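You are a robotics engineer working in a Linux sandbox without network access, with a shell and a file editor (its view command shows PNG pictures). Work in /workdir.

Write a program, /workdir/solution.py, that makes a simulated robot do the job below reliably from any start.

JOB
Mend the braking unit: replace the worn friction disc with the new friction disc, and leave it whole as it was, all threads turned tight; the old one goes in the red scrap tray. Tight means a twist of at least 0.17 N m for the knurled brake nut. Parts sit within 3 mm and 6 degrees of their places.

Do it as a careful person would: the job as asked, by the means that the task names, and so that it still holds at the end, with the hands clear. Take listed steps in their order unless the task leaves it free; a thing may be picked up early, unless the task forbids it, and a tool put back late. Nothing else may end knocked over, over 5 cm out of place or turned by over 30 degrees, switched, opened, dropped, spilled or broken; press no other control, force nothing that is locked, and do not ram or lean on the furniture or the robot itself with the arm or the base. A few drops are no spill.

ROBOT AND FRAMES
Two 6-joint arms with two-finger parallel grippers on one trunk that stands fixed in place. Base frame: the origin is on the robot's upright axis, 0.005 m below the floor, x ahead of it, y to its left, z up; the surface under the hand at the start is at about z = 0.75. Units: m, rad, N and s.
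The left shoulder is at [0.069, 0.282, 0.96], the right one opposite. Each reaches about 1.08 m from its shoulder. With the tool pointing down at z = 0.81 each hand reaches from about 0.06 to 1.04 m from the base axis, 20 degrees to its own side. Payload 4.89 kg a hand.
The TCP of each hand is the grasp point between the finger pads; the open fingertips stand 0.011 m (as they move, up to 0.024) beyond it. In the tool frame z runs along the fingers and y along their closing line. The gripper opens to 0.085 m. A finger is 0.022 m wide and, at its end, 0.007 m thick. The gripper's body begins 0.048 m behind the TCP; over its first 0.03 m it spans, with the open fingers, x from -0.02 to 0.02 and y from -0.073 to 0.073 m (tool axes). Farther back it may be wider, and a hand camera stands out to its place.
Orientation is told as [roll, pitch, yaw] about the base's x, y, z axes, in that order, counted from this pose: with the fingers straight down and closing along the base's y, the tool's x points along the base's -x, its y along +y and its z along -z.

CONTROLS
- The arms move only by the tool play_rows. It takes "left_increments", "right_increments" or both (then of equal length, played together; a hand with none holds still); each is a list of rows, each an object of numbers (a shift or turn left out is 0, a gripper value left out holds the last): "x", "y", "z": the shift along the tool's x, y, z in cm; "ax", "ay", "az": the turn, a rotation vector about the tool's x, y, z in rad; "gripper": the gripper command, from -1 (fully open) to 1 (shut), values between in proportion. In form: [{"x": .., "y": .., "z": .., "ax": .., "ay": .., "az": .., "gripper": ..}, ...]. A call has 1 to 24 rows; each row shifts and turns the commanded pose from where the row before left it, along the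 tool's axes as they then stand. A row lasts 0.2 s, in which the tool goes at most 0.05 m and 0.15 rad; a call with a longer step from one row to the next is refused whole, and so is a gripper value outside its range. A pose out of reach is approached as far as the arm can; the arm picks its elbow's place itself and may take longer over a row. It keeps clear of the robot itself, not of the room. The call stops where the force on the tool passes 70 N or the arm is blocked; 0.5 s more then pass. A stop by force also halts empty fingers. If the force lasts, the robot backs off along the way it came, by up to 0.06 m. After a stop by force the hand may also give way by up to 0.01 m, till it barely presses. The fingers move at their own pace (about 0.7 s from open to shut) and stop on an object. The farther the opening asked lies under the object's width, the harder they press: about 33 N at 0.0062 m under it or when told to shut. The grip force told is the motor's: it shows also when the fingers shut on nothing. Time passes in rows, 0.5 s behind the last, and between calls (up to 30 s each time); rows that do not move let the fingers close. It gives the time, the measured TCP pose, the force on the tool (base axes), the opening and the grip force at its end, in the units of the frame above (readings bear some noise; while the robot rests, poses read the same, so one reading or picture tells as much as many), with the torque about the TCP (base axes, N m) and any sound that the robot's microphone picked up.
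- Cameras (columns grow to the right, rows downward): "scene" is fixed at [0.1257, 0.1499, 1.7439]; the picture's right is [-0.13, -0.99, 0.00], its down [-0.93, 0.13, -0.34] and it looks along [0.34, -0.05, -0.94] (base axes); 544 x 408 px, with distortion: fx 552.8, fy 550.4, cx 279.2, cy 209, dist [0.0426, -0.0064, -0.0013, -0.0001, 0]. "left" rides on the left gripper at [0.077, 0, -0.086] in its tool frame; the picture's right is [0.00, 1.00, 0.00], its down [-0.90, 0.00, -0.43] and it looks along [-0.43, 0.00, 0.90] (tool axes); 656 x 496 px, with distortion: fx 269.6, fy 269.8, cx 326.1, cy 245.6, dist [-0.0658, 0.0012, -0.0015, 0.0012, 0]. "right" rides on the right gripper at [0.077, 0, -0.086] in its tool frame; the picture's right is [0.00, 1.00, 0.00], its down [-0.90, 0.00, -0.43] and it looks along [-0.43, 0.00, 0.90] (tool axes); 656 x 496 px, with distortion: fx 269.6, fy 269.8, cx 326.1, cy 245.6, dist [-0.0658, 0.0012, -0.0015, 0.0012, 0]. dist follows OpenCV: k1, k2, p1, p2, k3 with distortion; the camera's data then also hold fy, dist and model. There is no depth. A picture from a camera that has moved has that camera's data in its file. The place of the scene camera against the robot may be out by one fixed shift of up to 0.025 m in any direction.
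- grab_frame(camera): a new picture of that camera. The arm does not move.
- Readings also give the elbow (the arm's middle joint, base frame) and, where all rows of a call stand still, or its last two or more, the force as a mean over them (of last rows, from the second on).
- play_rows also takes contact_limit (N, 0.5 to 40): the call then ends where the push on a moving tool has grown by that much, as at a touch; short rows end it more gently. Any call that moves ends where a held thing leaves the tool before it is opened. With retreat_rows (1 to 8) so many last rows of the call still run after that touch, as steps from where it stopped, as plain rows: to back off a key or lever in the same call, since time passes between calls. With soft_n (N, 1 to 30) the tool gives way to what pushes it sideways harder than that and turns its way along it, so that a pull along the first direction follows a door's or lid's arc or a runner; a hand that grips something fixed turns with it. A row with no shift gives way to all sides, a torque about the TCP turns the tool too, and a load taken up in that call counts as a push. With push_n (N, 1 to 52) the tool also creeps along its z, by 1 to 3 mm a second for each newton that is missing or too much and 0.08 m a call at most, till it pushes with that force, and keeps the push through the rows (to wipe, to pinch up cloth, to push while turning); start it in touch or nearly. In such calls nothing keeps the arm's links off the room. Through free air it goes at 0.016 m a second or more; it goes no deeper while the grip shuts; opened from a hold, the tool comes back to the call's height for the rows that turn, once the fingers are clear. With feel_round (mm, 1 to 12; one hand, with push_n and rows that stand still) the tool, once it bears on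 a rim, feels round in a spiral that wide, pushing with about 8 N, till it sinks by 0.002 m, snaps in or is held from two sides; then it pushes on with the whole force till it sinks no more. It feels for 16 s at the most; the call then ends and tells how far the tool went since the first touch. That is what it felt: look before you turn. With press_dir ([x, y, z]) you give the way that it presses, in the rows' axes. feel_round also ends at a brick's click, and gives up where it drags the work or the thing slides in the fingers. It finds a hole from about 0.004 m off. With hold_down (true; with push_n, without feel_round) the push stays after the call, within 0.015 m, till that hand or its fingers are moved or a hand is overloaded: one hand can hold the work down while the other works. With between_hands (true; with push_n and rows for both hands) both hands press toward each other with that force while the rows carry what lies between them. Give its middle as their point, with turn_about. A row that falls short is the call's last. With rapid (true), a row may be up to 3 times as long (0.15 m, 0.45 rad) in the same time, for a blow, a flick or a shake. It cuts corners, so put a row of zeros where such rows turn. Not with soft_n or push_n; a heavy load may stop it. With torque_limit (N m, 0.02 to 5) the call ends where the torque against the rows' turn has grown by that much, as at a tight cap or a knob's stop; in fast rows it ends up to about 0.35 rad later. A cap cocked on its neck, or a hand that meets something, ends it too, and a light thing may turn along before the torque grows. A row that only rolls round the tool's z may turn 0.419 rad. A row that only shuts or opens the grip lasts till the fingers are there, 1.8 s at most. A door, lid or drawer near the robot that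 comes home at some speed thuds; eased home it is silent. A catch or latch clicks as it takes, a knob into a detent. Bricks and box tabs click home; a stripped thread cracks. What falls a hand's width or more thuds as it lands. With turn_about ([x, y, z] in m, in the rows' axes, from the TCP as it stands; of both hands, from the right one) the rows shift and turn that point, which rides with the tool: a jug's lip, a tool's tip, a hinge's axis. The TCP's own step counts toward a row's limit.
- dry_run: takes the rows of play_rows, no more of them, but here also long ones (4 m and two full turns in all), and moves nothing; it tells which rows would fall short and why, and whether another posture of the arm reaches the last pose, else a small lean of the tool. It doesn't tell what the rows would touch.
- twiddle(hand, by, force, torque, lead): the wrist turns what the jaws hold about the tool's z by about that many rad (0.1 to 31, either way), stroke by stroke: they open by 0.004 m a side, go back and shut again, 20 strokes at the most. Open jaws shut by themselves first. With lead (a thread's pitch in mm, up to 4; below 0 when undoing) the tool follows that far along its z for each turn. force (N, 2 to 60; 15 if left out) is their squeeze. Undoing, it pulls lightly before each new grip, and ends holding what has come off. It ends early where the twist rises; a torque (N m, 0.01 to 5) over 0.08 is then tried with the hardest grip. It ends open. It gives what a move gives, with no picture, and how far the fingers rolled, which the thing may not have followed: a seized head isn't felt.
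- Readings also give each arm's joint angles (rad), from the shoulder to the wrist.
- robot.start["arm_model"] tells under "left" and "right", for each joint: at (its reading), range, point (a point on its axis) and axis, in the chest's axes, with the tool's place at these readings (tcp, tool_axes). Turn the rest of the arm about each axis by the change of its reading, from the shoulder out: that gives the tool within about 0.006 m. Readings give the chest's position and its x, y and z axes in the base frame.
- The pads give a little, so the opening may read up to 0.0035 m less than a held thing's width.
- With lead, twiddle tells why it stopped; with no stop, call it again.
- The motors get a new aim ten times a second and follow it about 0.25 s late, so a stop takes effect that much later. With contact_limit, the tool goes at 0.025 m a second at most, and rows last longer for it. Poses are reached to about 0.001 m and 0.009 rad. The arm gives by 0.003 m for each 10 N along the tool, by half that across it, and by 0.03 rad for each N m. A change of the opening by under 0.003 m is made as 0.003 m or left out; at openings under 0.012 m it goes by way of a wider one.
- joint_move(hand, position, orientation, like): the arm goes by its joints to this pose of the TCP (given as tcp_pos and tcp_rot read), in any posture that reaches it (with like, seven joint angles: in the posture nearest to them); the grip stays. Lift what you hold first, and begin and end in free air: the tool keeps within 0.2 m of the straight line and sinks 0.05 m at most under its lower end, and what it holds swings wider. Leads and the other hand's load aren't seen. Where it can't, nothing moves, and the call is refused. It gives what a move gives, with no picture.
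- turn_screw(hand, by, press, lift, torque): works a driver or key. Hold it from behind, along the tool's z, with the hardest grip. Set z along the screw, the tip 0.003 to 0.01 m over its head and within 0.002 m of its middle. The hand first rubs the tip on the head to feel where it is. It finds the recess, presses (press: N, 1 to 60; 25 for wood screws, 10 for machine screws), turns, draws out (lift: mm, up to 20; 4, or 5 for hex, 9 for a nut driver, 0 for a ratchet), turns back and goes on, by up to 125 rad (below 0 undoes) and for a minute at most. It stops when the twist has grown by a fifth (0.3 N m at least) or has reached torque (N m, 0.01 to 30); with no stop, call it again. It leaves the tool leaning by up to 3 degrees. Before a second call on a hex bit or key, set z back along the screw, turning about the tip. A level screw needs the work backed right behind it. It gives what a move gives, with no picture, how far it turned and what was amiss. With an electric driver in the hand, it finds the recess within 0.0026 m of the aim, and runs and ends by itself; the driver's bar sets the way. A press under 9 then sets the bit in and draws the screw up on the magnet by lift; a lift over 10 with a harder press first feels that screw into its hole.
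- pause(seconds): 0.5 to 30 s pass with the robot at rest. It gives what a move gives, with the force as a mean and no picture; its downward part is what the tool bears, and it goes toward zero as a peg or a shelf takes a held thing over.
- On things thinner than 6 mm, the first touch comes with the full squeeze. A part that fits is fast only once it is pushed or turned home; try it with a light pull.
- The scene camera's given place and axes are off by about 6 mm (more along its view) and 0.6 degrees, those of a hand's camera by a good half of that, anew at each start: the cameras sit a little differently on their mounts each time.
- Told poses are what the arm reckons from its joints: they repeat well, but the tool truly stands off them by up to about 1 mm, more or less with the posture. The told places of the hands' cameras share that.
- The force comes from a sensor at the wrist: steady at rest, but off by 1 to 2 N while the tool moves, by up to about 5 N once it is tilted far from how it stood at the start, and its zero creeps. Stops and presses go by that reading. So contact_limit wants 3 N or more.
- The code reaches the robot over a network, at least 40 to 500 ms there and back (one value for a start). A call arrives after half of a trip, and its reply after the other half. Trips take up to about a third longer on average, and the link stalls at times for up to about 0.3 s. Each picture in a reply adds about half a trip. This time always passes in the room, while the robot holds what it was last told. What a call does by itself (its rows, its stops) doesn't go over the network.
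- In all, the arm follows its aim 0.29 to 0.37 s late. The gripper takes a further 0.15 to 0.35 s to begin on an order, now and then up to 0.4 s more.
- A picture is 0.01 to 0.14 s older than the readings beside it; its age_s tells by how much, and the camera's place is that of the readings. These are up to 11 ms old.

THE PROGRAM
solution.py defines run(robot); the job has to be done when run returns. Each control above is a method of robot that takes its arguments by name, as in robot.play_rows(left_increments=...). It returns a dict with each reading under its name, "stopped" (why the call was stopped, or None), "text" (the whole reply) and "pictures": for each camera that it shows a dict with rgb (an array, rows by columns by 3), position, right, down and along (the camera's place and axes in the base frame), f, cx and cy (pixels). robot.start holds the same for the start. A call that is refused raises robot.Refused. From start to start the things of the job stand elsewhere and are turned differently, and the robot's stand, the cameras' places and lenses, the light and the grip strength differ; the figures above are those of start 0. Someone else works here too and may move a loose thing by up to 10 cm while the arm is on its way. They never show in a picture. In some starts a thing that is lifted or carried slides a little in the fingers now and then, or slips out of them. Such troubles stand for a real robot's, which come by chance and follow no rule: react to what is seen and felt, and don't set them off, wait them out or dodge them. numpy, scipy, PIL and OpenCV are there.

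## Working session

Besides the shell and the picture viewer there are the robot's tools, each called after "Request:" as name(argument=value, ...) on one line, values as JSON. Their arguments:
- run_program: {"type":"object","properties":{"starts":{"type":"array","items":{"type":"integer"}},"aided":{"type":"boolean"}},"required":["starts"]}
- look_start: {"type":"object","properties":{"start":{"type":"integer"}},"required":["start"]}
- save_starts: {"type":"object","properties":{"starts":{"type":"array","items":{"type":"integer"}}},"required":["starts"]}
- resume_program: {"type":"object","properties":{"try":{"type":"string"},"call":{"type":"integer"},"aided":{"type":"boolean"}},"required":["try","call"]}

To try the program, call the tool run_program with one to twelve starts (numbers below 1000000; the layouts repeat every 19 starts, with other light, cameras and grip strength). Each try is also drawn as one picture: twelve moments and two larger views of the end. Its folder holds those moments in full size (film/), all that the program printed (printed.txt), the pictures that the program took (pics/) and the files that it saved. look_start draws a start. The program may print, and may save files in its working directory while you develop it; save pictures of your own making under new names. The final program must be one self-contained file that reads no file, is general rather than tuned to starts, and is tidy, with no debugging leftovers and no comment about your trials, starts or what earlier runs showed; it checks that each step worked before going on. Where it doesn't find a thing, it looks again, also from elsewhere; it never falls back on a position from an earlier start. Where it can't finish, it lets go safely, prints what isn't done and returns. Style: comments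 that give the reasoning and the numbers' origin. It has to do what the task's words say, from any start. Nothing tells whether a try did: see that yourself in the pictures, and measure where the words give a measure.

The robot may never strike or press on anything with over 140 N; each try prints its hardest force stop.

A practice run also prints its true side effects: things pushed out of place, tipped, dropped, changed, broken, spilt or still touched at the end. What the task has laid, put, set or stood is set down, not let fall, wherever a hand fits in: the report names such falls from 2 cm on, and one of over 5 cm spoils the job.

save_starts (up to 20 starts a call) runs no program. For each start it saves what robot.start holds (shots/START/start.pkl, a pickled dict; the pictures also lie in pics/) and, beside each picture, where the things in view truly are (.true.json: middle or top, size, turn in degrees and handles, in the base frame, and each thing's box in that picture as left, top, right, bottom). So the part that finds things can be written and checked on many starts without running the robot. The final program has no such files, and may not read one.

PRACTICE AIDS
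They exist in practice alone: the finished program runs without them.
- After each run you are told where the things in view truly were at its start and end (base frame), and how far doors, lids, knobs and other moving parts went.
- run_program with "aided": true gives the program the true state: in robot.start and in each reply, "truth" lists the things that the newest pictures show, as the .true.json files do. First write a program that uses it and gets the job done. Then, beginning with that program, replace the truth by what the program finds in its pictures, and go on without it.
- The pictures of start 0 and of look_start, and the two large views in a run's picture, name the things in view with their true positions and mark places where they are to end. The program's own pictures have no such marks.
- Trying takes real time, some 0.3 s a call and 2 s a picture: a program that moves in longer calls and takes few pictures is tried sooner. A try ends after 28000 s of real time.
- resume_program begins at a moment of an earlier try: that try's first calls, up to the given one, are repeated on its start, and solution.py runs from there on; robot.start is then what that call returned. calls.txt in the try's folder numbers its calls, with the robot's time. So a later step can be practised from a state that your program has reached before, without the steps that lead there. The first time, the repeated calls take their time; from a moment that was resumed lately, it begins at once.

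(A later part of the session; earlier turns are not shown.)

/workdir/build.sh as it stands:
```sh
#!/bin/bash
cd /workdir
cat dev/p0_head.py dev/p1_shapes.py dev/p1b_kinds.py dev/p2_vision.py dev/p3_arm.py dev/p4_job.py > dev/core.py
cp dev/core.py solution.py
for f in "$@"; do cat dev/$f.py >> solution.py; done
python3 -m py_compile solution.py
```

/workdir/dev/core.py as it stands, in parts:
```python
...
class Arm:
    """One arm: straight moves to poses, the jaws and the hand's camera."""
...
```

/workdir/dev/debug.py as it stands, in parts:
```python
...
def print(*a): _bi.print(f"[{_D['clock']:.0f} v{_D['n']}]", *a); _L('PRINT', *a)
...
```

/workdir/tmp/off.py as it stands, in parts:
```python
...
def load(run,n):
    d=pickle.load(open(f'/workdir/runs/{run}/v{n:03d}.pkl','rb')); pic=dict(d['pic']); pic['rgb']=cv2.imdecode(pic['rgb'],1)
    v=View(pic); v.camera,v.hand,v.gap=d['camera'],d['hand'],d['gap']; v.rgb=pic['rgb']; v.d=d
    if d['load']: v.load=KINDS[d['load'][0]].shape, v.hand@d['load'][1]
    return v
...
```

```bash
cd /workdir && tail -c +28900 dev/p4_job.py; cat dev/debug.py; cat dev/x1.py; cat tmp/off.py tmp/t5.py tmp/t6.py tmp/lg.sh tmp/mont.py; nproc; free -g
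```

```text
    def remove_plate(self):
        self.take_off(self.plate, STUD_TOP - PLATE_SEAT + 0.005)
        self.park(self.plate)

    def scrap_worn_disc(self):
        self.locate(self.tray)
        spot = np.array([*self.tray.frame[:2, 3], self.table + TRAY_FLOOR])
        self.take_off(self.worn, 0.04, spot)
        over = self.hand_for(self.swung_to(self.worn.frame, spot + CARRY_HEIGHT * UP))
        self.travel(self.arm.within_reach(over))
        for self.tray.frame in detect(TRAY, [self.look()], self.tray.frame, 0.25, STANDING)[:1]:
            spot[:2] = self.tray.frame[:2, 3]
        self.set_down(self.worn, spot)
        self.check_scrap()

    def check_scrap(self):
        self.locate(self.tray)
        self.locate(self.worn)
        x, y, z = relative(self.tray.frame, self.worn.frame)[:3, 3]
        if max(abs(x), abs(y)) > 0.04 or z > 0.012:
            raise Mishap("the worn disc is not in the tray")

    def fetch(self, part, lift, goal=None):
        """Take up a loose part with the fingers along its axis, bringing it nearer if need be."""
        for _ in range(3):
            self.locate(part)
            self.pick(part, lift, goal)
            if tilt_of(self.arm.load[1]) < (0.02 if part.kind is NUT else 0.25):
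                return
            self.park(part)
        raise Mishap(f"the {part.name} cannot be gripped upright")

    def install(self, part, top):
        """Put a part into its seat, over things that reach up to `top`."""
        arm, kind = self.arm, part.kind
        clear = top + 0.005 - self.seats[part][2]
        arm.jaws(0.07)
        if not self.is_seated(part, self.locate_unit()):
            self.fetch(part, 0.012 if part is self.new else clear, None if part is self.new else self.seat(part))
            # Cover and plate go back turned as they were; the new disc fits in six turns.
            turns = np.arange(6) * kind.period if part is self.new else [0.0]
            hands = [self.hand_for(raised(self.seat(part), clear) @ upright((0, 0, 0), t)) for t in turns]
            effort = [abs(arm.posture(hand)[2]) + 10 * (not arm.reaches(hand)) for hand in hands]
            self.lower_on(part, 0, clear, turns[np.argmin(effort)])
            self.let_go(part)
            self.fitted.add(part)
            arm.jaws(0.07)
            if not self.is_seated(part, self.look_from((*self.unit[:2, 3], self.travel_height()))):
                self.fitted.discard(part)
                raise Mishap(f"the {part.name} does not sit right")
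        self.fitted.add(part)

    def install_nut(self, nut):
        arm = self.arm
        arm.jaws(0.07)
        rise = self.nut_rise(nut, self.locate_unit())
        if rise is None:
            self.fetch(nut, 0.012)
        elif rise > 0.0015:         # left loose or jammed on the stud by an earlier go
            self.unscrew(nut, rise)
        if arm.load:
            self.start_thread(nut)
            rise = THREAD - WRIST_SWING / np.pi * PITCH
        else:
            self.straddle(nut, WRIST_SWING)
        self.run_down(nut, rise)
        twist = self.tighten(nut)
        arm.jaws(NUT.width + 0.011)
        arm.move(raised(arm.aim, NUT.depth + 0.003), 0.02)
        arm.move(arm.within_reach(raised(arm.aim, self.travel_height() - arm.aim[2, 3])))
        arm.play(arm.roll_rows(-arm.wrist) + arm.jaw_rows(0.07))
        rise = self.nut_rise(nut, self.locate_unit())
        if rise is None or rise > 0.0015 or twist < TIGHT + 0.015:
            raise Mishap(f"{nut.name} is not down and tight ({twist:.2f} N m)")
        self.fitted.add(nut)
        print(f"{nut.name} is down and holds {twist:.2f} N m")

    def withdraw(self):
        self.arm.move(self.arm.within_reach(raised(self.arm.aim, self.table + 0.3 - self.arm.aim[2, 3])))

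    def free_hand(self, part):
        """After a mishap: set down what is still held, and rise clear with open jaws."""
        arm = self.arm
        if arm.load:
            self.park(part)
        arm.jaws(min(arm.gap + 0.012, FULL_GAP))
        arm.move(arm.within_reach(raised(arm.aim, max(self.travel_height() - arm.aim[2, 3], 0))), 0.02, True)

    def attempt(self, title, part, action):
        for count in range(TRIES):
            try:
                if count:
                    self.free_hand(part)
                return action()
            except (Mishap, self.robot.Refused) as mishap:
                print(f"{title}: {mishap}")
        raise GiveUp

    def run(self):
        steps = [("clear the way", None, self.clear_the_way),
                 ("find the unit", None, self.calibrate),
                 ("take the cover off", self.cover, self.remove_cover),
                 ("find the nuts", None, self.learn_studs),
                 *[(f"undo {nut.name}", nut, partial(self.remove_nut, nut)) for nut in self.nuts],
                 ("take the pressure plate off", self.plate, self.remove_plate),
                 ("put the worn disc in the scrap tray", self.worn, self.scrap_worn_disc),
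                 ("fit the new disc", self.new, partial(self.install, self.new, STUD_TOP)),
                 ("fit the pressure plate", self.plate, partial(self.install, self.plate, STUD_TOP)),
                 *[(f"fit and tighten {nut.name}", nut, partial(self.install_nut, nut)) for nut in self.nuts],
                 ("fit the cover", self.cover, partial(self.install, self.cover, NUT_SEAT + NUT.height)),
                 ("take the hand away", None, self.withdraw)]
        for number, (title, part, action) in enumerate(steps):
            try:
                self.attempt(title, part, action)
            except GiveUp:
                print("Not done: " + "; ".join(step[0] for step in steps[number:]))
                with suppress(Mishap, self.robot.Refused):
                    self.free_hand(part)
                    self.withdraw()
                return
        print("Done: the new disc is in, the nuts are tight, the cover is on, the worn disc is in the tray.")


def run(robot):
    Job(robot).run()


# ======== development wrapper (not part of the final program)
import pickle as _pk, time as _tm, functools as _ft, builtins as _bi, traceback as _tb
np.set_printoptions(precision=4, suppress=True, linewidth=200)
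_D = dict(n=0, truth=[], clock=0, t0=_tm.time(), job=None)
_log = open('log.txt', 'w')
def _L(*a): _bi.print(f"[{_D['clock']:.0f}]", *a, file=_log, flush=True)
def print(*a): _bi.print(f"[{_D['clock']:.0f} v{_D['n']}]", *a); _L('PRINT', *a)
def _f(fr): return None if fr is None else f"{fr[:3,3]} y{np.degrees(yaw_of(fr)):.1f} t{np.degrees(tilt_of(fr)):.1f}"
_NAMES = {id(COVER): 'red brake cover', id(NUT): 'knurled brake nut', id(PLATE): 'pressure plate', id(NEW_DISC): 'new friction disc', id(WORN_DISC): 'worn friction disc', id(TRAY): 'red scrap tray'}
def _err(kind, fr):
    if fr is None: return ''
    name = _NAMES.get(id(kind), 'braking unit'); h = 0.09 if name == 'braking unit' else 0.025 if kind is TRAY else kind.height
    c = apply(fr, (0, 0, h / 2)); ts = [t for t in _D['truth'] or [] if t['name'] == name and 'centre' in t]
    if not ts: return ''
    t = min(ts, key=lambda t: np.linalg.norm(c - t['centre'])); per = np.pi if kind is None else kind.period or 1e-6
    return f"ERR {np.round((c - t['centre']) * 1000, 1)} yaw {np.degrees(wrap(yaw_of(fr) - np.radians(t['yaw']), per)):.1f} truetilt {t['tilt']}"
class _Rob:
    def __init__(s, r): s.r = r; s.start = r.start; s.Refused = r.Refused
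    def grab_frame(s, camera):
        d = s.r.grab_frame(camera=camera); _D['truth'] = d.get('truth'); _D['pic'] = d['pictures'][camera]; return d
    def __getattr__(s, n):
        def call(**k):
            d = getattr(s.r, n)(**k); _D['clock'] = d['clock']
            ex = [l[:150] for l in d['text'].split('\n') if not l.startswith(('left_', 'right_', 'chest', 'clock', 'left joints', 'right joints'))]
            _L('   .', n, {a: (len(b) if isinstance(b, list) else b) for a, b in k.items()}, d['left_tcp_pos'], d['left_tcp_rot'], 'F', d['left_ft_force'], 'Tz', d['left_torque'][2], 'gap', d['left_finger_gap'], d['left_grasp_force'], 'q6', d['left_joint angles'][-1], ex or '')
            j = _D['job']
            if j and j.arm.load and d.get('truth'):
                h = pose(d['left_tcp_pos'], Rotation.from_euler('xyz', d['left_tcp_rot']).as_rotvec()); old = _D['truth']; _D['truth'] = d['truth']
                _L('   . held', _err(j.arm.load[0], h @ j.arm.load[1])); _D['truth'] = old
            return d
        return call
def _wrap(cls, name, after):
    f = getattr(cls, name)
    def g(self, *a, **k):
        r = f(self, *a, **k); after(self, r, *a); return r
    setattr(cls, name, g)
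def _look(arm, v):
    _D['n'] += 1; j = _D['job']; pic = dict(_D['pic']); pic['rgb'] = cv2.imencode('.png', np.asarray(pic['rgb'], np.uint8))[1]
    _pk.dump(dict(pic=pic, camera=v.camera, hand=v.hand, gap=v.gap, load=arm.load and (_NAMES[id(arm.load[0])], arm.load[1]), truth=_D['truth'], clock=_D['clock'], unit=j.unit, table=j.table,
                  fitted=[p.name for p in j.fitted], frames={p.name: p.frame for p in j.parts}), open(f"v{_D['n']:03d}.pkl", 'wb'))
    _L(f"  view v{_D['n']:03d}", [x.name for x in _tb.extract_stack() if x.name not in ('g', '_look', 'look', 'look_from')][-2:])
_wrap(Arm, 'look', _look)
_wrap(Job, 'calibrate', lambda j, r: _L('calibrated', j.arm.correction[:3, 3], turn_of(j.arm.correction), 'table', round(j.table, 4), _err(COVER, j.cover.frame)))
_wrap(Job, 'inspect', lambda j, r, p, g: _L('inspect', p.name, _f(r), _err(p.kind, r)))
_wrap(Job, 'survey', lambda j, r, p, g: _L('survey', p.name, [_f(x) for x in r]))
_wrap(Job, 'sight_unit', lambda j, r, v: _L('unit', r, _f(j.unit), 'q', round(match(j.unit_kind().shape, j.unit, [v]), 2), _err(None, j.unit)))
_wrap(Job, 'check_grip', lambda j, r, v: _L('grip slid', r, _f(j.arm.load[1]), 'q', round(match(j.arm.load[0].shape, v.hand @ j.arm.load[1], [v], held=True), 2), _err(j.arm.load[0], v.hand @ j.arm.load[1])))
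_wrap(Job, 'close_on', lambda j, r, p: _L('closed', p.name, _f(j.arm.load[1])))
_wrap(Job, 'nut_rise', lambda j, r, n, v: _L('rise', n.name, r and round(r * 1000, 2)))
_wrap(Job, 'is_seated', lambda j, r, p, v: _L('seated', p.name, r, _err(p.kind, j.seat(p))))
_wrap(Job, 'free_spot', lambda j, r, p: _L('spot', p.name, r))
_wrap(Job, 'attempt', lambda j, r, t, *a: _L('=== done', t, 'real', round(_tm.time() - _D['t0'])))
def run(robot):
    j = _D['job'] = Job(_Rob(robot)); j.run()
def run(robot):
    R=_Rob(robot); last={}
    class Spy:
        start=R.start; Refused=R.Refused; grab_frame=R.grab_frame
        def play_rows(s,**k):
            last['d']=R.play_rows(**k); return last['d']
    j=_D['job']=Job(Spy()); a=j.arm
    j.attempt('c',None,j.clear_the_way); j.attempt('c',None,j.calibrate)
    a.jaws(0.07); j.locate_unit(); g=j.plan_grasp(j.cover,0.07); a.jaws(0.04); j.travel(raised(g,0.03)); a.move(g,0.01,True); a.jaws(0)
    z0=a.hand[2,3]
    def st():
        d=last['d']; T={t['name']:t for t in d['truth'] if 'centre' in t}
        return f"{(a.hand[2,3]-z0)*1e3:.1f}:{d['left_ft_force'][2]:.0f}N"+''.join('<'+l[7:]+'>' for l in d['text'].split('\n') if l.startswith('heard'))
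    def tr():
        return {t['name']:t['centre'] for t in last['d']['truth'] if t['name'] in('braking unit','red brake cover')}
    def ramp_(dz,n,stop):
        out=[]
        for i in range(n):
            a.play([a.row_to(raised(a.aim,dz))]); out.append(st())
            if stop(last['d']): break
        print(' '.join(out),tr())
    ramp_(0.001,22,lambda d:'pop' in d['text'])
    a.move(raised(a.aim,0.008),0.01)
    a.feel(-0.03*UP,5,fine=0.02); print('touch',st())
    ramp_(-0.001,22,lambda d:d['left_ft_force'][2]>50)
    ramp_(0.002,22,lambda d:'pop' in d['text'])
    a.load=COVER,relative(g,j.cover.frame); j.fitted.discard(j.cover); a.feel(0.06*UP,20); j.park(j.cover); j.learn_studs()
    a.jaws(0.052); j.travel(j.seat(j.nuts[0])@pose((0,0,0.08))@upright((0,0,0),yaw_of(a.aim)-yaw_of(j.unit)))
    j.straddle(j.nuts[0],0); a.jaws(0); z0=a.hand[2,3]
    ramp_(0.001,12,lambda d:a.hand[2,3]-z0>0.003)
    a.jaws(0.04)
import sys,pickle,cv2,numpy as np,glob
sys.path.insert(0,'/workdir/dev')
from core import *
import core
np.set_printoptions(precision=4,suppress=True,linewidth=200)
KINDS={'red brake cover':COVER,'knurled brake nut':NUT,'pressure plate':PLATE,'new friction disc':NEW_DISC,'worn friction disc':WORN_DISC,'red scrap tray':TRAY}
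def load(run,n):
    d=pickle.load(open(f'/workdir/runs/{run}/v{n:03d}.pkl','rb')); pic=dict(d['pic']); pic['rgb']=cv2.imdecode(pic['rgb'],1)
    v=View(pic); v.camera,v.hand,v.gap=d['camera'],d['hand'],d['gap']; v.rgb=pic['rgb']; v.d=d
    if d['load']: v.load=KINDS[d['load'][0]].shape, v.hand@d['load'][1]
    return v
def true_frames(v,name):
    k=KINDS[name]; h=0.025 if k is TRAY else k.height
    return [upright(np.array(t['centre'])-h/2*UP,np.radians(t['yaw'])) for t in v.d['truth'] or [] if t['name']==name and 'centre' in t]
def draw(v,items,path=None,around=None,half=70,sc=4):
    im=cv2.resize(v.rgb[...,::-1],None,fx=sc,fy=sc,interpolation=cv2.INTER_CUBIC)
    for shape,fr,*held in items:
        idx,px,n,off=v.edges(shape,fr,1.0,bool(held))
        p=px-np.where(np.isfinite(off),off,0)[:,None]*n
        for q,o in zip(p,off): cv2.circle(im,tuple(np.round((q+0.5)*sc-0.5).astype(int).tolist()),1,(0,255,0) if abs(o)<1 else (255,0,255),-1)
    if around is not None:
        c=np.clip(v.project(np.array([around]))[0],half,np.array(v.rgb.shape[1::-1])-half).astype(int); im=im[(c[1]-half)*sc:(c[1]+half)*sc,(c[0]-half)*sc:(c[0]+half)*sc]
    if path: cv2.imwrite(path,im)
    return im
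def f2(fr): return f"{fr[:3,3]} y{np.degrees(yaw_of(fr)):.1f} t{np.degrees(tilt_of(fr)):.1f}"
exec(open('/workdir/tmp/off.py').read())
import time
def T(run,ns,name,centre,half,**k):
    vs=[load(run,n) for n in ns]; kind=KINDS[name]; t=time.time()
    fs=detect(kind,vs,upright((*centre,vs[0].d['table'])),half,loose=True,**k)
    print(run,ns,name,'%.1fs'%(time.time()-t),'truth',[(t['centre'],t['tilt']) for t in vs[-1].d['truth'] if t['name']==name and 'centre' in t])
    for f in fs: print('    ',apply(f,(0,0,kind.height/2)),'tilt %.1f'%np.degrees(tilt_of(f)),[round(match(kind.shape,f,[v]),2) for v in vs])
A=dict(rises=np.arange(-0.005,0.11,0.012),tumbled=True)
T('011_start0',(18,19,20),'knurled brake nut',(0.45,0.1),0.25,**A)
T('011_start1',(14,15,16),'knurled brake nut',(0.5,0.27),0.25,**A)
T('012_start3',(43,44,45),'pressure plate',(0.6,0.1),0.25,**A)
T('012_start7',(42,43,44),'pressure plate',(0.4,0.1),0.25,**A)
T('012_start7',(42,43,44),'worn friction disc',(0.45,0.0),0.25,**A)
T('012_start7',(42,43,44),'new friction disc',(0.45,0.0),0.25,**A)
T('012_start7',(42,43,44),'red brake cover',(0.45,0.1),0.3,**A)
T('012_start13',(32,33,34),'new friction disc',(0.8,0.3),0.5)
exec(open('/workdir/tmp/off.py').read())
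ims=[]
for run,ns,c in (('011_start0',(17,18,19,20),[0.417,0.036,0.76]),('011_start1',(13,14,15,16),[0.553,0.291,0.753])):
    vs=[load(run,n) for n in ns]
    print([np.round(p,3).tolist() for p in proposals(NUT,vs[1:],np.array([*c[:2],vs[0].d['table']+0.015]),0.25,np.arange(-0.005,0.11,0.012),True)])
    gs=[fit(NUT.rounds,pose(c,t)@upright(-NUT.middle),vs,[.02,.02,.005,0,0,0],reaches=(9,5))[0] for t in attitudes()]
    gs=sorted(gs,key=lambda f:-match(NUT.shape,f,vs,reach=2,doubt=30))[:6]
    fs=[refine(NUT,g,vs,True) for g in gs]
    for f in fs: print(apply(f,(0,0,0.013)),f[:3,2],[round(match(NUT.shape,f,[v]),2) for v in vs])
    for v in vs: ims.append(draw(v,[(NUT.shape,fs[0])],around=c,half=20,sc=8))
cv2.imwrite('tmp/m.png',np.vstack([np.hstack(ims[i:i+4]) for i in range(0,len(ims),4)]))
#!/bin/bash
# lg.sh run t0 t1
awk -F'[][]' -v a=$2 -v b=$3 '$2>=a && $2<=b' /workdir/runs/$1/log.txt | grep -v '\. held' | sed -e "s/play_rows {'left_increments': /rows{/" -e 's/   \. //' -e 's/the commanded pose.*//' -e 's/(left hand)//' | cut -c1-${4:-230}
import sys,cv2,numpy as np,pickle
# usage: mont.py out cols scale [rot] files...
out,cols,sc=sys.argv[1],int(sys.argv[2]),float(sys.argv[3])
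fs=sys.argv[4:]; rot=False; crop=None
while fs[0]=='rot' or fs[0].startswith('crop='):
    if fs[0]=='rot': rot=True
    else: crop=list(map(int,fs[0][5:].split(',')))
    fs=fs[1:]
ims=[]
for f in fs:
    im=cv2.imread(f) if not f.endswith('pkl') else cv2.imdecode(pickle.load(open(f,'rb'))['pic']['rgb'],1)[...,::-1].copy()
    if crop: im=im[crop[1]:crop[3],crop[0]:crop[2]]
    if rot: im=im[::-1,::-1].copy()
    im=cv2.resize(im,None,fx=sc,fy=sc,interpolation=cv2.INTER_CUBIC if sc>1 else cv2.INTER_AREA)
    if ims and im.shape!=ims[0].shape: im=cv2.resize(im,ims[0].shape[1::-1])
    cv2.putText(im,'/'.join(f.split('/')[-2:]),(3,14),0,0.5,(0,255,255),1); ims.append(im)
while len(ims)%cols: ims.append(ims[0]*0)
cv2.imwrite(out,np.vstack([np.hstack(ims[i:i+cols]) for i in range(0,len(ims),cols)]))
2
               total        used        free      shared  buff/cache   available
Mem:               3           0           3           0           0           3
Swap:              0           0           0
```

```bash
cd /workdir && ls runs | head -100; ls runs/012_start4 | head -30; ls shots/0 shots/0/pics; cat shots/0/pics/*scene.true.json | head -120
```

```text
002_start0
003_start0
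004_start0
005_start0
006_start0
007_start0
008_start0
009_start0
011_start0
011_start1
011_start2
012_start10
012_start11
012_start13
012_start14
012_start18
012_start3
012_start4
012_start5
012_start6
012_start7
012_start8
012_start9
013_start11
013_start12
013_start15
013_start16
013_start17
013_start18
013_start6
calls.txt
film
film.png
log.txt
pics
printed.txt
solution.py
v001.pkl
v002.pkl
v003.pkl
v004.pkl
v005.pkl
v006.pkl
v007.pkl
v008.pkl
v009.pkl
v010.pkl
v011.pkl
v012.pkl
v013.pkl
v014.pkl
v015.pkl
v016.pkl
v017.pkl
v018.pkl
v019.pkl
v020.pkl
v021.pkl
v022.pkl
v023.pkl
shots/0:
pics
start.pkl

shots/0/pics:
000_left.json
000_left.png
000_left.true.json
000_right.json
000_right.png
000_right.true.json
000_scene.json
000_scene.png
000_scene.true.json
{"time_s": 0.0, "things": [{"name": "braking unit", "centre": [0.454, 0.14, 0.795], "size": [0.15, 0.13, 0.09], "yaw": -55.0, "tilt": 0, "foot_top_z": [0.75, 0.84], "box": [210, 172, 318, 273]}, {"name": "new friction disc", "centre": [0.424, 0.449, 0.767], "size": [0.058, 0.058, 0.02], "yaw": 122.0, "tilt": 16, "foot_top_z": [0.748, 0.787], "box": [78, 241, 112, 274]}, {"name": "red brake cover", "centre": [0.454, 0.14, 0.839], "size": [0.105, 0.105, 0.092], "yaw": -55.0, "tilt": 0, "foot_top_z": [0.793, 0.885], "box": [231, 173, 294, 243]}, {"name": "red scrap tray", "top": [0.586, -0.145, 0.754], "size": [0.128, 0.108], "yaw": -82.0}, {"name": "brake leaflet", "centre": [0.73, 0.137, 0.883], "size": [0.42, 0.193, 0.265], "yaw": -82.0, "tilt": 0, "foot_top_z": [0.75, 1.015], "box": [109, -2, 363, 161]}, {"name": "spares board", "centre": [0.483, 0.454, 0.754], "size": [0.11, 0.11, 0.008], "yaw": -78.0, "tilt": 0, "foot_top_z": [0.75, 0.758], "box": [56, 192, 130, 265]}, {"name": "red scrap tray", "centre": [0.586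, -0.145, 0.763], "size": [0.14, 0.12, 0.025], "yaw": -82.0, "tilt": 0, "foot_top_z": [0.75, 0.775], "box": [358, 102, 448, 176]}]}
```

View /workdir/start0/pics/000_scene.png

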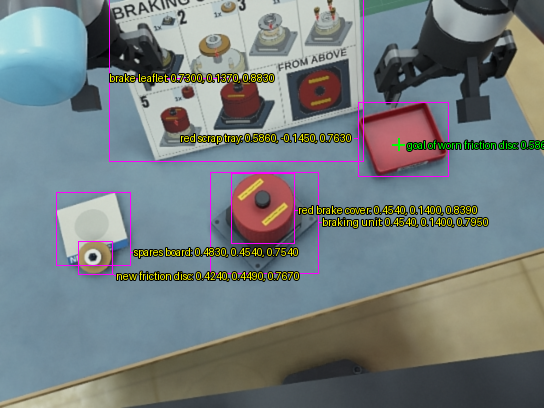

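```bash
cd /workdir && python3 - <<'E'
import json,glob,numpy as np
for s in list(range(38)):
    T={}
    for f in glob.glob(f'shots/{s}/pics/*.true.json'):
        for t in json.load(open(f))['things']:
            if 'centre' in t: T[t['name']]=t
    def d(n):
        if n not in T: return n[:4]+' -'
        t=T[n]; c=np.array(t['centre']); return f"{n[:7]} {c[0]:.2f},{c[1]:.2f} r{np.hypot(c[0]-.06,c[1]-.42):.2f} y{t['yaw']:.0f}"+(f" t{t['tilt']}" if t['tilt'] else '')
    print(s,' | '.join(d(n) for n in('braking unit','new friction disc','spares board','red scrap tray','brake leaflet')), [n for n in T if n not in('braking unit','new friction disc','spares board','red scrap tray','brake leaflet','red brake cover')])
E
cat runs/012_start4/printed.txt | tail -20
```

```text
0 braking 0.45,0.14 r0.48 y-55 | new fri 0.42,0.45 r0.37 y122 t16 | spares  0.48,0.45 r0.42 y-78 | red scr 0.59,-0.14 r0.77 y-82 | brake l 0.73,0.14 r0.73 y-82 []
1 braking 0.40,0.36 r0.35 y-40 | new fri 0.44,0.57 r0.41 y0 | spares  0.47,0.56 r0.43 y-85 | red scr 0.56,-0.04 r0.68 y-60 | brake l 0.70,0.36 r0.64 y-84 []
2 braking 0.67,0.09 r0.69 y-99 | new fri 0.86,0.33 r0.81 y60 | spar - | red scr 0.60,-0.14 r0.78 y-113 | brak - []
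3 braking 0.73,0.14 r0.73 y-111 | new fri 0.83,0.31 r0.78 y-147 t14 | spar - | red scr 0.62,-0.19 r0.82 y-124 | brak - []
4 braking 0.44,0.11 r0.49 y-166 | new fri 0.57,0.37 r0.51 y80 t13 | spares  0.50,0.34 r0.45 y-91 | red scr 0.54,-0.20 r0.79 y-91 | brake l 0.71,0.01 r0.77 y-88 []
5 braking 0.47,0.04 r0.56 y-88 | new fri 0.58,0.28 r0.54 y131 | spares  0.60,0.32 r0.55 y-119 | red scr 0.54,-0.29 r0.86 y-99 | brake l 0.74,-0.12 r0.87 y-100 []
6 braking 0.73,0.15 r0.73 y-158 | new fri 0.73,0.40 r0.67 y-155 | spares  0.84,0.31 r0.78 y-106 | red scr 0.64,-0.17 r0.83 y-120 | brake l 0.87,-0.15 r0.99 y-121 []
7 braking 0.47,0.11 r0.51 y-124 | new fri 0.53,0.40 r0.47 y25 t16 | spares  0.52,0.46 r0.46 y-76 | red scr 0.53,-0.15 r0.74 y-89 | brake l 0.72,0.16 r0.71 y-96 []
8 braking 0.90,0.17 r0.87 y165 | new fri 1.11,0.23 r1.06 y-2 | spar - | red scr 0.74,-0.18 r0.91 y-140 | brak - []
9 braking 0.72,0.08 r0.74 y-129 | new fri 0.75,0.49 r0.69 y56 | spares  0.77,0.46 r0.71 y-112 | red  - | brak - []
10 braking 0.40,0.30 r0.36 y-102 | new fri 0.51,0.49 r0.46 y-22 | spares  0.53,0.47 r0.47 y-103 | red scr 0.57,-0.11 r0.73 y-91 | brake l 0.75,0.09 r0.77 y-92 []
11 braking 0.67,0.13 r0.68 y-139 | new fri 0.79,0.41 r0.73 y-119 | spares  0.80,0.44 r0.74 y-100 | red scr 0.79,-0.17 r0.94 y-74 | brak - []
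12 braking 0.83,0.14 r0.82 y-47 | new fri 0.93,0.48 r0.87 y65 | spar - | red  - | brak - []
13 braking 0.67,0.09 r0.70 y-136 | new fri 0.97,0.36 r0.91 y-77 | spar - | red scr 0.63,-0.13 r0.80 y-135 | brak - []
14 braking 0.63,0.18 r0.62 y-135 | new fri 0.63,0.35 r0.57 y126 | spares  0.62,0.39 r0.56 y-75 | red scr 0.72,-0.22 r0.92 y-108 | brake l 0.89,0.11 r0.88 y-86 []
15 braking 0.64,0.12 r0.66 y-126 | new fri 0.84,0.34 r0.79 y127 t15 | spar - | red scr 0.67,-0.16 r0.84 y-109 | brak - []
16 braking 0.49,0.17 r0.50 y-99 | new fri 0.75,0.41 r0.69 y-92 t13 | spares  0.69,0.41 r0.63 y-101 | red scr 0.59,-0.19 r0.81 y-106 | brake l 0.84,0.12 r0.84 y-96 []
17 braking 0.37,0.06 r0.48 y-75 | new fri 0.44,0.39 r0.38 y-175 | spares  0.49,0.38 r0.43 y-107 | red scr 0.53,-0.20 r0.78 y-93 | brake l 0.70,0.16 r0.69 y-96 []
18 braking 0.89,0.16 r0.86 y-120 | new fri 1.07,0.26 r1.02 y124 | spar - | red scr 0.61,-0.20 r0.83 y-145 | brake l 0.94,-0.17 r1.06 y-142 []
19 braking 0.45,0.14 r0.48 y-55 | new fri 0.42,0.45 r0.37 y122 t16 | spares  0.48,0.45 r0.42 y-78 | red scr 0.59,-0.14 r0.77 y-82 | brake l 0.73,0.14 r0.73 y-82 []
20 braking 0.40,0.36 r0.35 y-40 | new fri 0.44,0.57 r0.41 y0 | spares  0.47,0.56 r0.43 y-85 | red scr 0.56,-0.04 r0.68 y-60 | brake l 0.70,0.36 r0.64 y-84 []
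21 braking 0.67,0.09 r0.69 y-99 | new fri 0.86,0.33 r0.81 y60 | spares  0.90,0.35 r0.84 y-125 | red scr 0.60,-0.14 r0.78 y-113 | brak - []
22 braking 0.73,0.14 r0.73 y-111 | new fri 0.83,0.31 r0.78 y-147 t14 | spares  0.89,0.30 r0.84 y-121 | red scr 0.62,-0.19 r0.82 y-124 | brak - []
23 braking 0.44,0.11 r0.49 y-166 | new fri 0.57,0.37 r0.51 y80 t13 | spares  0.50,0.34 r0.45 y-91 | red scr 0.54,-0.20 r0.79 y-91 | brake l 0.71,0.01 r0.77 y-88 []
24 braking 0.47,0.04 r0.56 y-88 | new fri 0.58,0.28 r0.54 y131 | spares  0.60,0.32 r0.55 y-119 | red scr 0.54,-0.29 r0.86 y-99 | brake l 0.74,-0.12 r0.87 y-100 []
25 braking 0.73,0.15 r0.73 y-158 | new fri 0.73,0.40 r0.67 y-155 | spares  0.84,0.31 r0.78 y-106 | red scr 0.64,-0.17 r0.83 y-120 | brake l 0.87,-0.15 r0.99 y-121 []
26 braking 0.47,0.11 r0.51 y-124 | new fri 0.53,0.40 r0.47 y25 t16 | spares  0.52,0.46 r0.46 y-76 | red scr 0.53,-0.15 r0.74 y-89 | brake l 0.72,0.16 r0.71 y-96 []
27 braking 0.90,0.17 r0.87 y165 | new fri 1.11,0.23 r1.06 y-2 | spar - | red scr 0.74,-0.18 r0.91 y-140 | brak - []
28 braking 0.72,0.08 r0.74 y-129 | new fri 0.75,0.49 r0.69 y56 | spares  0.77,0.46 r0.71 y-112 | red  - | brak - []
29 braking 0.40,0.30 r0.36 y-102 | new fri 0.51,0.49 r0.46 y-22 | spares  0.53,0.47 r0.47 y-103 | red scr 0.57,-0.11 r0.73 y-91 | brake l 0.75,0.09 r0.77 y-92 []
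30 braking 0.67,0.13 r0.68 y-139 | new fri 0.79,0.41 r0.73 y-119 | spares  0.80,0.44 r0.74 y-100 | red  - | brak - []
31 braking 0.83,0.14 r0.82 y-47 | new fri 0.93,0.48 r0.87 y65 | spar - | red  - | brak - []
32 braking 0.67,0.09 r0.70 y-136 | new fri 0.97,0.36 r0.91 y-77 | spar - | red scr 0.63,-0.13 r0.80 y-135 | brak - []
33 braking 0.63,0.18 r0.62 y-135 | new fri 0.63,0.35 r0.57 y126 | spares  0.62,0.39 r0.56 y-75 | red scr 0.72,-0.22 r0.92 y-108 | brak - ['red t-shirt']
34 braking 0.64,0.12 r0.66 y-126 | new fri 0.84,0.34 r0.79 y127 t15 | spar - | red scr 0.67,-0.16 r0.84 y-109 | brak - []
35 braking 0.49,0.17 r0.50 y-99 | new fri 0.75,0.41 r0.69 y-92 t13 | spares  0.69,0.41 r0.63 y-101 | red scr 0.59,-0.19 r0.81 y-106 | brake l 0.84,0.12 r0.84 y-96 []
36 braking 0.37,0.06 r0.48 y-75 | new fri 0.44,0.39 r0.38 y-175 | spares  0.49,0.38 r0.43 y-107 | red scr 0.53,-0.20 r0.78 y-93 | brake l 0.70,0.16 r0.69 y-96 []
37 braking 0.89,0.16 r0.86 y-120 | new fri 1.07,0.26 r1.02 y124 | spar - | red scr 0.61,-0.20 r0.83 y-145 | brak - []
[618 v51] nut 1 is down and holds 0.22 N m
[664 v64] fit and tighten nut 2: nut 2 has slid in the fingers
[798 v71] nut 2 is down and holds 0.21 N m
[907 v77] nut 3 is down and holds 0.23 N m
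[947 v83] Done: the new disc is in, the nuts are tight, the cover is on, the worn disc is in the tray.
```

```bash
cd /workdir && ./build.sh && python3 tmp/t5.py
```

```text
011_start0 (18, 19, 20) knurled brake nut 10.1s truth [([0.512, 0.296, 0.763], 0), ([0.427, 0.305, 0.763], 0), ([0.417, 0.036, 0.76], 90)]
     [0.5101 0.295  0.7628] tilt 1.6 [0.95, 0.9, 0.89]
     [0.51   0.2948 0.763 ] tilt 1.3 [0.96, 0.89, 0.88]
     [0.5101 0.295  0.7628] tilt 1.6 [0.96, 0.89, 0.86]
     [0.5102 0.2951 0.7626] tilt 1.6 [0.94, 0.88, 0.87]
     [0.4264 0.3033 0.7633] tilt 2.5 [0.9, 0.9, 0.93]
     [0.4264 0.3036 0.7625] tilt 1.9 [0.81, 0.91, 0.94]
     [0.4264 0.3035 0.7626] tilt 1.9 [0.8, 0.91, 0.92]
     [0.4179 0.0364 0.7579] tilt 85.8 [0.53, 0.57, 0.63]
011_start1 (14, 15, 16) knurled brake nut 9.1s truth [([0.553, 0.291, 0.752], 90), ([0.365, 0.363, 0.837], 0), ([0.414, 0.322, 0.837], 0)]
     [0.4192 0.3208 0.8367] tilt 20.8 [0.8, 0.82, 0.5]
     [0.416  0.3212 0.8355] tilt 4.6 [0.75, 0.77, 0.46]
012_start3 (43, 44, 45) pressure plate 16.6s truth [([0.524, 0.074, 0.751], 0)]
     [0.5245 0.0749 0.7502] tilt 0.4 [0.89, 0.92, 0.8]
012_start7 (42, 43, 44) pressure plate 17.2s truth [([0.322, 0.186, 0.759], 0)]
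     [0.3224 0.185  0.7554] tilt 1.4 [0.86, 0.91, 0.76]
012_start7 (42, 43, 44) worn friction disc 15.2s truth [([0.533, -0.151, 0.764], 0)]
     [ 0.5373 -0.1542  0.7603] tilt 0.7 [0.92, 0.0, 0.95]
     [ 0.5373 -0.1542  0.7603] tilt 0.6 [0.92, 0.0, 0.95]
     [ 0.5373 -0.1542  0.7603] tilt 0.7 [0.91, 0.0, 0.95]
012_start7 (42, 43, 44) new friction disc 12.3s truth [([0.469, 0.11, 0.826], 0)]
     [0.4714 0.1095 0.8229] tilt 2.4 [0.78, 0.75, 0.71]
     [0.4714 0.1095 0.8228] tilt 2.5 [0.79, 0.74, 0.69]
     [0.4714 0.1095 0.8228] tilt 2.5 [0.78, 0.73, 0.7]
012_start7 (42, 43, 44) red brake cover 19.8s truth [([0.45, 0.274, 0.796], 0)]
     [0.4501 0.2734 0.7935] tilt 0.4 [0.91, 0.89, 0.81]
     [0.4501 0.2734 0.7935] tilt 0.4 [0.91, 0.89, 0.81]
     [0.4501 0.2734 0.7935] tilt 0.4 [0.91, 0.89, 0.81]
     [0.4502 0.2734 0.7935] tilt 0.4 [0.91, 0.89, 0.81]
     [0.4503 0.2733 0.7723] tilt 179.4 [0.94, 0.92, 0.94]
     [0.4504 0.2733 0.7722] tilt 179.3 [0.94, 0.92, 0.93]
012_start13 (32, 33, 34) new friction disc 0.9s truth [([0.97, 0.362, 0.755], 0)]
     [0.971  0.3612 0.7563] tilt 1.6 [0.58, 0.82, 0.17]
```

```bash
cd /workdir && cat runs/013_start11/printed.txt | cut -c1-700; grep -h -m3 heard runs/013_start11/log.txt | cut -c1-400; grep -h -o "\['[a-z].*" runs/011_start0/log.txt runs/012_start3/log.txt | sed 's/[0-9.-]\+/N/g' | sort | uniq -c | sort -rn | cut -c1-420 | head -20; python3 - <<'E'
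import pickle,sys
sys.path.insert(0,'/workdir/dev')
from core import *
class R: start=pickle.load(open('/workdir/shots/0/start.pkl','rb'))
print(R.start.keys())
a=Arm(R,'left'); print(a.base,a.side_offset,a.wrist_link,a.hand_length,a.span)
print(R.start['arm_model']['left'])
E
```

```text
[55 v8] -0.1:0N -0.1:-3N -0.1:-6N -0.1:-9N -0.1:-12N -0.1:-15N -0.1:-18N 7.3:-1N<pop> {'braking unit': [0.673, 0.13, 0.78], 'red brake cover': [0.673, 0.131, 0.832]}
[59 v8] touch 1.4:0N
[80 v8] 1.3:2N 1.2:4N 1.1:6N 1.1:7N 1.1:9N 1.1:11N 1.1:14N 1.0:15N 1.0:17N 1.0:19N 1.0:21N 0.9:23N 0.0:24N<snap> 0.0:26N 0.0:28N 0.0:30N 0.0:32N 0.0:34N 0.0:36N -0.3:38N -1.0:40N -1.4:40N {'braking unit': [0.673, 0.13, 0.78], 'red brake cover': [0.673, 0.13, 0.824]}
[94 v8] -1.4:37N -1.4:33N -1.4:29N -1.4:24N -1.4:20N -1.4:16N -1.4:12N -1.4:7N -1.4:3N -1.4:-2N -1.4:-8N -1.4:-14N -1.4:-20N 6.7:-1N<pop> {'braking unit': [0.673, 0.13, 0.78], 'red brake cover': [0.672, 0.131, 0.833]}
[140 v10] 0.0:-4N 0.1:-6N 0.1:-10N 0.1:-12N 0.1:-15N 0.1:-19N 0.1:-22N 0.2:-25N 0.8:-27N 1.3:-27N 2.7:-30N 3.2:-30N {'braking unit': [0.672, 0.131, 0.781], 'red brake cover': [0.651, -0.033, 0.781]}
[55]    . play_rows {'left_increments': 1} [0.6728, 0.1313, 0.8859] [-0.003, -0.003, -0.337] F [-0.7, 0.4, -1.1] Tz 0.01 gap 0.0257 44.5 q6 -0.098 ['heard: pop']
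[71]    . play_rows {'left_increments': 1} [0.6724, 0.131, 0.8786] [-0.002, -0.007, -0.337] F [-5.6, 1.4, 23.8] Tz 0.02 gap 0.0257 44.8 q6 -0.096 ['heard: snap']
[94]    . play_rows {'left_increments': 1} [0.6728, 0.1311, 0.8853] [0.0, -0.007, -0.344] F [0.9, -0.7, -1.1] Tz 0.01 gap 0.0257 44.9 q6 -0.101 ['heard: pop']
     78 ['locate', 'survey']
     16 ['locate', 'inspect']
     14 ['attempt', 'calibrate']
     11 ['remove_nut', 'locate_unit']
      8 ['park', 'set_down']
      5 ['take_off', 'locate_unit']
      5 ['install', 'locate_unit']
      2 ['stopped in row N (left hand): the held thing left the tool; the commanded pose is now the measured one']
      2 ['heard: pop']
      2 ['attempt', 'learn_studs']
      1 ['scrap_worn_disc', 'set_down']
      1 ['install', 'lower_on']
      1 ['fetch', 'pick']
      1 ['attempt', 'scrap_worn_disc']
      1 ['attempt', 'install']
dict_keys(['stopped', 'text', 'clock', 'left_tcp_pos', 'left_tcp_rot', 'left_ft_force', 'left_torque', 'left_finger_gap', 'left_grasp_force', 'left_joint angles', 'left_elbow', 'right_tcp_pos', 'right_tcp_rot', 'right_ft_force', 'right_torque', 'right_finger_gap', 'right_grasp_force', 'right_joint angles', 'right_elbow', 'chest position', 'chest axes', 'pictures', 'arm_model'])
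[0.0601 0.42   0.9601] 0.13401249999999998 0.09998073 0.24220000000000003 0.8120591683799986
{'at': [-0.06353, -0.03927, 0.00017, 1.66661, 1.62665, 1.57045, -0.06248], 'range': [[-2.96706, 2.96706], [-1.65806, 1.95477], [0.0, 0.0], [0.03491, 2.86234], [-1.15192, 4.76475], [-2.96706, 2.96706], [-3.05433, 3.05433]], 'point': [[0.06, 0.42, 0.0], [0.0688, 0.2823, 0.0], [0.0688, 0.2823, 0.0], [0.0438, 0.412, 0.4247], [0.4344, 0.4368, 0.4025], [0.4425, 0.3101, 0.4025], [0.5422, 0.3164, 0.3024]], 'axis': [[0.0, 0.0, -1.0], [-0.0635, 0.998, 0.0], [0.0, 0.0, 0.0], [-0.0635, 0.998, 0.0], [0.0635, -0.998, 0.0], [0.998, 0.0635, -0.0008], [0.0008, 0.0003, 1.0]], 'slides': [False, False, False, False, False, False, False], 'tcp': [0.5421, 0.3163, 0.1603], 'tool_axes': [[-1.0, -0.001, 0.0008], [-0.001, 1.0, -0.0003], [-0.0008, -0.0003, -1.0]]}
```

View /workdir/runs/012_start8/film.png

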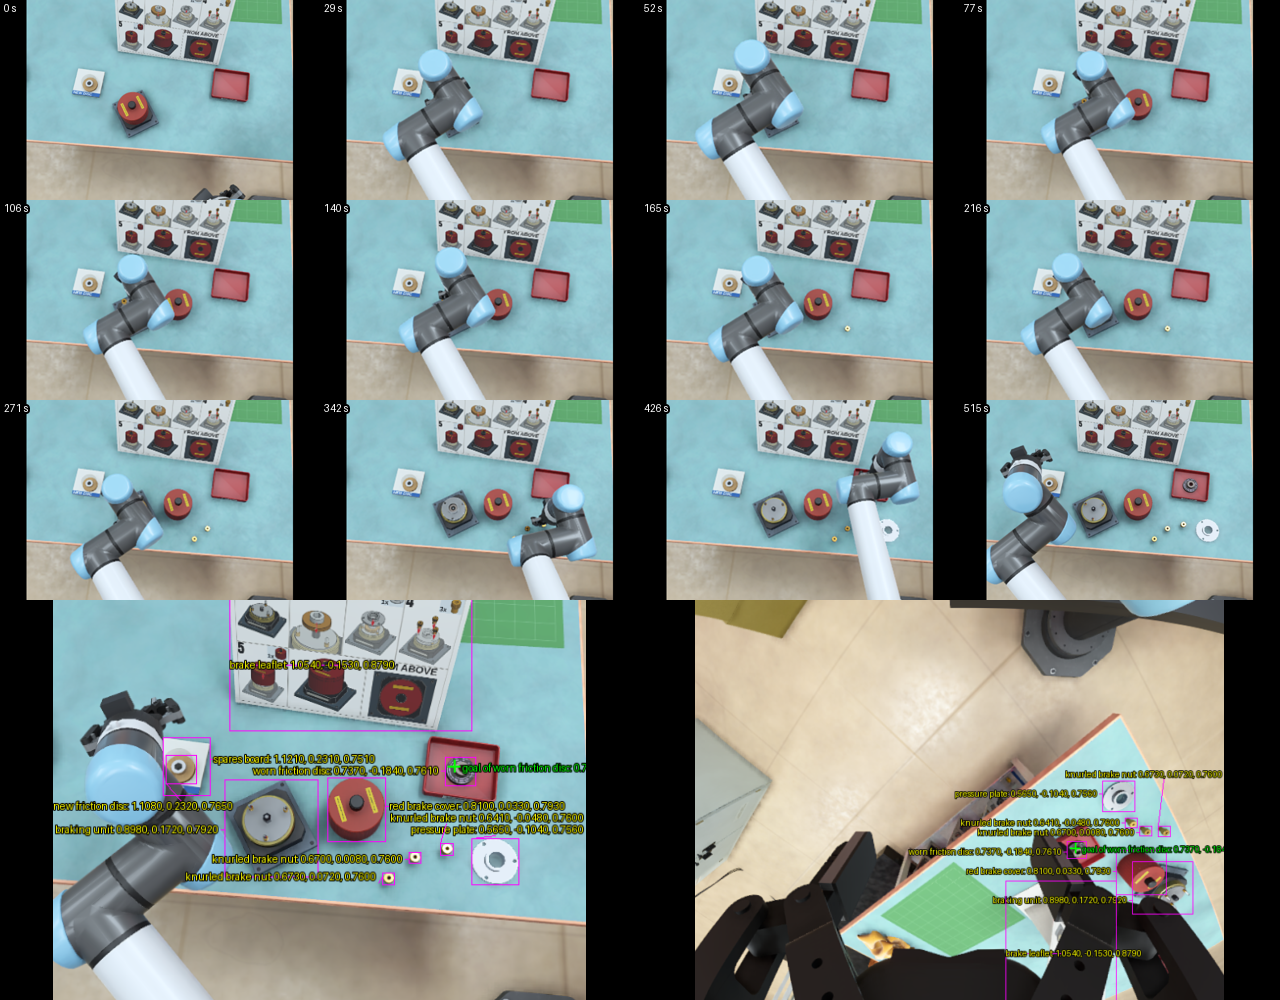

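```bash
cd /workdir && grep -h -B7 -A1 "left the tool" runs/011_start0/log.txt runs/011_start1/log.txt | cut -c1-230; grep -h -o "stopped in row.*" runs/01[123]*/log.txt | sed 's/[0-9.-]\+/N/g' | sort | uniq -c | sort -rn | cut -c1-250 | head
```

```text
[295]    . play_rows {'left_increments': 14, 'rapid': True} [0.4566, 0.104, 0.8745] [0.0, 0.003, 2.394] F [0.2, 0.4, -0.5] Tz -0.03 gap 0.02 33.0 q6 2.8 
[300]    . play_rows {'left_increments': 16} [0.4565, 0.1037, 0.8745] [0.002, -0.002, 3.072] F [0.5, -0.1, 0.4] Tz -0.01 gap 0.02 33.0 q6 -2.806 
[304]    . play_rows {'left_increments': 14, 'rapid': True} [0.4567, 0.1039, 0.8752] [0.0, 0.0, 2.393] F [-0.4, -0.3, 0.0] Tz -0.03 gap 0.02 32.6 q6 2.798 
[309]    . play_rows {'left_increments': 16} [0.4568, 0.1037, 0.8752] [0.002, 0.0, 3.081] F [-0.4, -0.2, -0.5] Tz -0.01 gap 0.0193 32.1 q6 -2.798 
[312]    . play_rows {'left_increments': 14, 'rapid': True} [0.4571, 0.1038, 0.8762] [-0.003, 0.004, 2.391] F [0.4, 0.2, 0.5] Tz -0.01 gap 0.0193 32.6 q6 2.798 
[314]    . play_rows {'left_increments': 4, 'contact_limit': 6} [0.457, 0.1041, 0.8822] [-0.002, 0.004, 2.39] F [0.4, 0.8, -0.1] Tz -0.02 gap 0.0193 33.4 q6 2.796 
[315]    . play_rows {'left_increments': 1} [0.457, 0.1038, 0.8841] [-0.002, 0.004, 2.39] F [0.2, 0.3, -0.4] Tz -0.01 gap 0.0193 32.6 q6 2.796 
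[316]    . play_rows {'left_increments': 2} [0.4568, 0.104, 0.912] [-0.003, 0.004, 2.39] F [0.1, 0.5, -1.0] Tz -0.01 gap 0.0 26.6 q6 2.796 ['stopped in row 2 (left hand): the held thing left the tool; the commanded pose is now the
[316] PRINT undo nut 3: it slipped out of the fingers
--
[341]    . play_rows {'left_increments': 14, 'rapid': True} [0.4569, 0.1036, 0.8762] [0.0, 0.001, 2.393] F [2.7, 0.3, 0.3] Tz -0.12 gap 0.0196 32.1 q6 2.798 
[342]    . play_rows {'left_increments': 4, 'contact_limit': 6} [0.4572, 0.1036, 0.8763] [0.002, 0.0, 2.391] F [0.5, 0.5, 0.0] Tz -0.01 gap 0.0196 32.8 q6 2.798 ["stopped in row 3 (left hand): the force on the tool changed by as m
[343]    . play_rows {'left_increments': 1} [0.4572, 0.1036, 0.8762] [0.002, 0.0, 2.391] F [0.5, 0.8, 0.0] Tz 0.0 gap 0.0196 32.5 q6 2.798 
[349]    . play_rows {'left_increments': 16} [0.4572, 0.1034, 0.8763] [-0.003, -0.003, 3.08] F [0.2, 0.2, -0.6] Tz -0.01 gap 0.0196 32.5 q6 -2.796 
[352]    . play_rows {'left_increments': 14, 'rapid': True} [0.4571, 0.1035, 0.8769] [0.002, -0.005, 2.396] F [0.3, 0.4, 0.1] Tz 0.0 gap 0.0196 33.3 q6 2.803 
[354]    . play_rows {'left_increments': 4, 'contact_limit': 6} [0.4569, 0.1037, 0.883] [0.0, -0.003, 2.395] F [-0.5, -0.7, -0.9] Tz -0.01 gap 0.0196 32.4 q6 2.8 
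[355]    . play_rows {'left_increments': 1} [0.4571, 0.1035, 0.8857] [0.0, -0.003, 2.395] F [0.1, -0.1, -0.1] Tz -0.01 gap 0.0196 33.2 q6 2.8 
[356]    . play_rows {'left_increments': 2} [0.4568, 0.1036, 0.9112] [0.0, -0.003, 2.395] F [0.2, -0.4, -0.5] Tz -0.01 gap 0.0 27.0 q6 2.8 ['stopped in row 2 (left hand): the held thing left the tool; the commanded pose is now the
[356] PRINT undo nut 3: it slipped out of the fingers
--
[140]    . play_rows {'left_increments': 16} [0.425, 0.3853, 0.8696] [0.0, 0.0, -2.515] F [-0.4, 0.2, 0.1] Tz 0.01 gap 0.0197 32.5 q6 -2.793 
[144]    . play_rows {'left_increments': 14, 'rapid': True} [0.4246, 0.3855, 0.8703] [0.002, 0.002, 3.084] F [-0.4, 0.2, 0.0] Tz 0.01 gap 0.0197 33.3 q6 2.8 
[145]    . play_rows {'left_increments': 4, 'contact_limit': 6} [0.4246, 0.3858, 0.8765] [0.002, 0.002, 3.084] F [-0.7, -0.3, -0.7] Tz 0.0 gap 0.0197 33.1 q6 2.801 
[146]    . play_rows {'left_increments': 1} [0.4245, 0.3857, 0.8782] [0.004, 0.0, 3.084] F [-0.4, 0.1, -0.6] Tz 0.01 gap 0.0197 33.0 q6 2.801 
[148]    . play_rows {'left_increments': 2} [0.4245, 0.3857, 0.9055] [0.004, 0.0, 3.084] F [-0.6, 0.0, -0.9] Tz -0.01 gap 0.0192 33.1 q6 2.801 
[150]    . play_rows {'left_increments': 7} [0.4244, 0.3854, 0.9047] [0.0, 0.0, 0.284] F [-0.4, 0.3, -0.2] Tz 0.01 gap 0.0192 32.8 q6 0.005 
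[150] spot nut 1 [0.5173 0.2366 0.7436]
[152]    . play_rows {'left_increments': 8} [0.4989, 0.2657, 0.905] [0.0, -0.004, -0.024] F [-0.7, 0.3, -0.1] Tz 0.0 gap 0.0 26.5 q6 0.021 ['heard: thud', 'stopped in row 7 (left hand): the held thing left the tool; the commanded 
[152] PRINT undo nut 1: it slipped out of the fingers
    110 stopped in row N (left hand): the force on the tool changed by as much as was asked; the commanded pose now lies on the row's line, as far along as t"]
     55 stopped in row N (left hand): the force on the tool changed by as much as was asked; the commanded pose now lies on the row's line, as far along as th"]
     18 stopped in row N (left hand): the torque grew by the amount asked; the commanded pose is now the measured one']
      3 stopped in row N (left hand): the held thing left the tool; the commanded pose is now the measured one']
```

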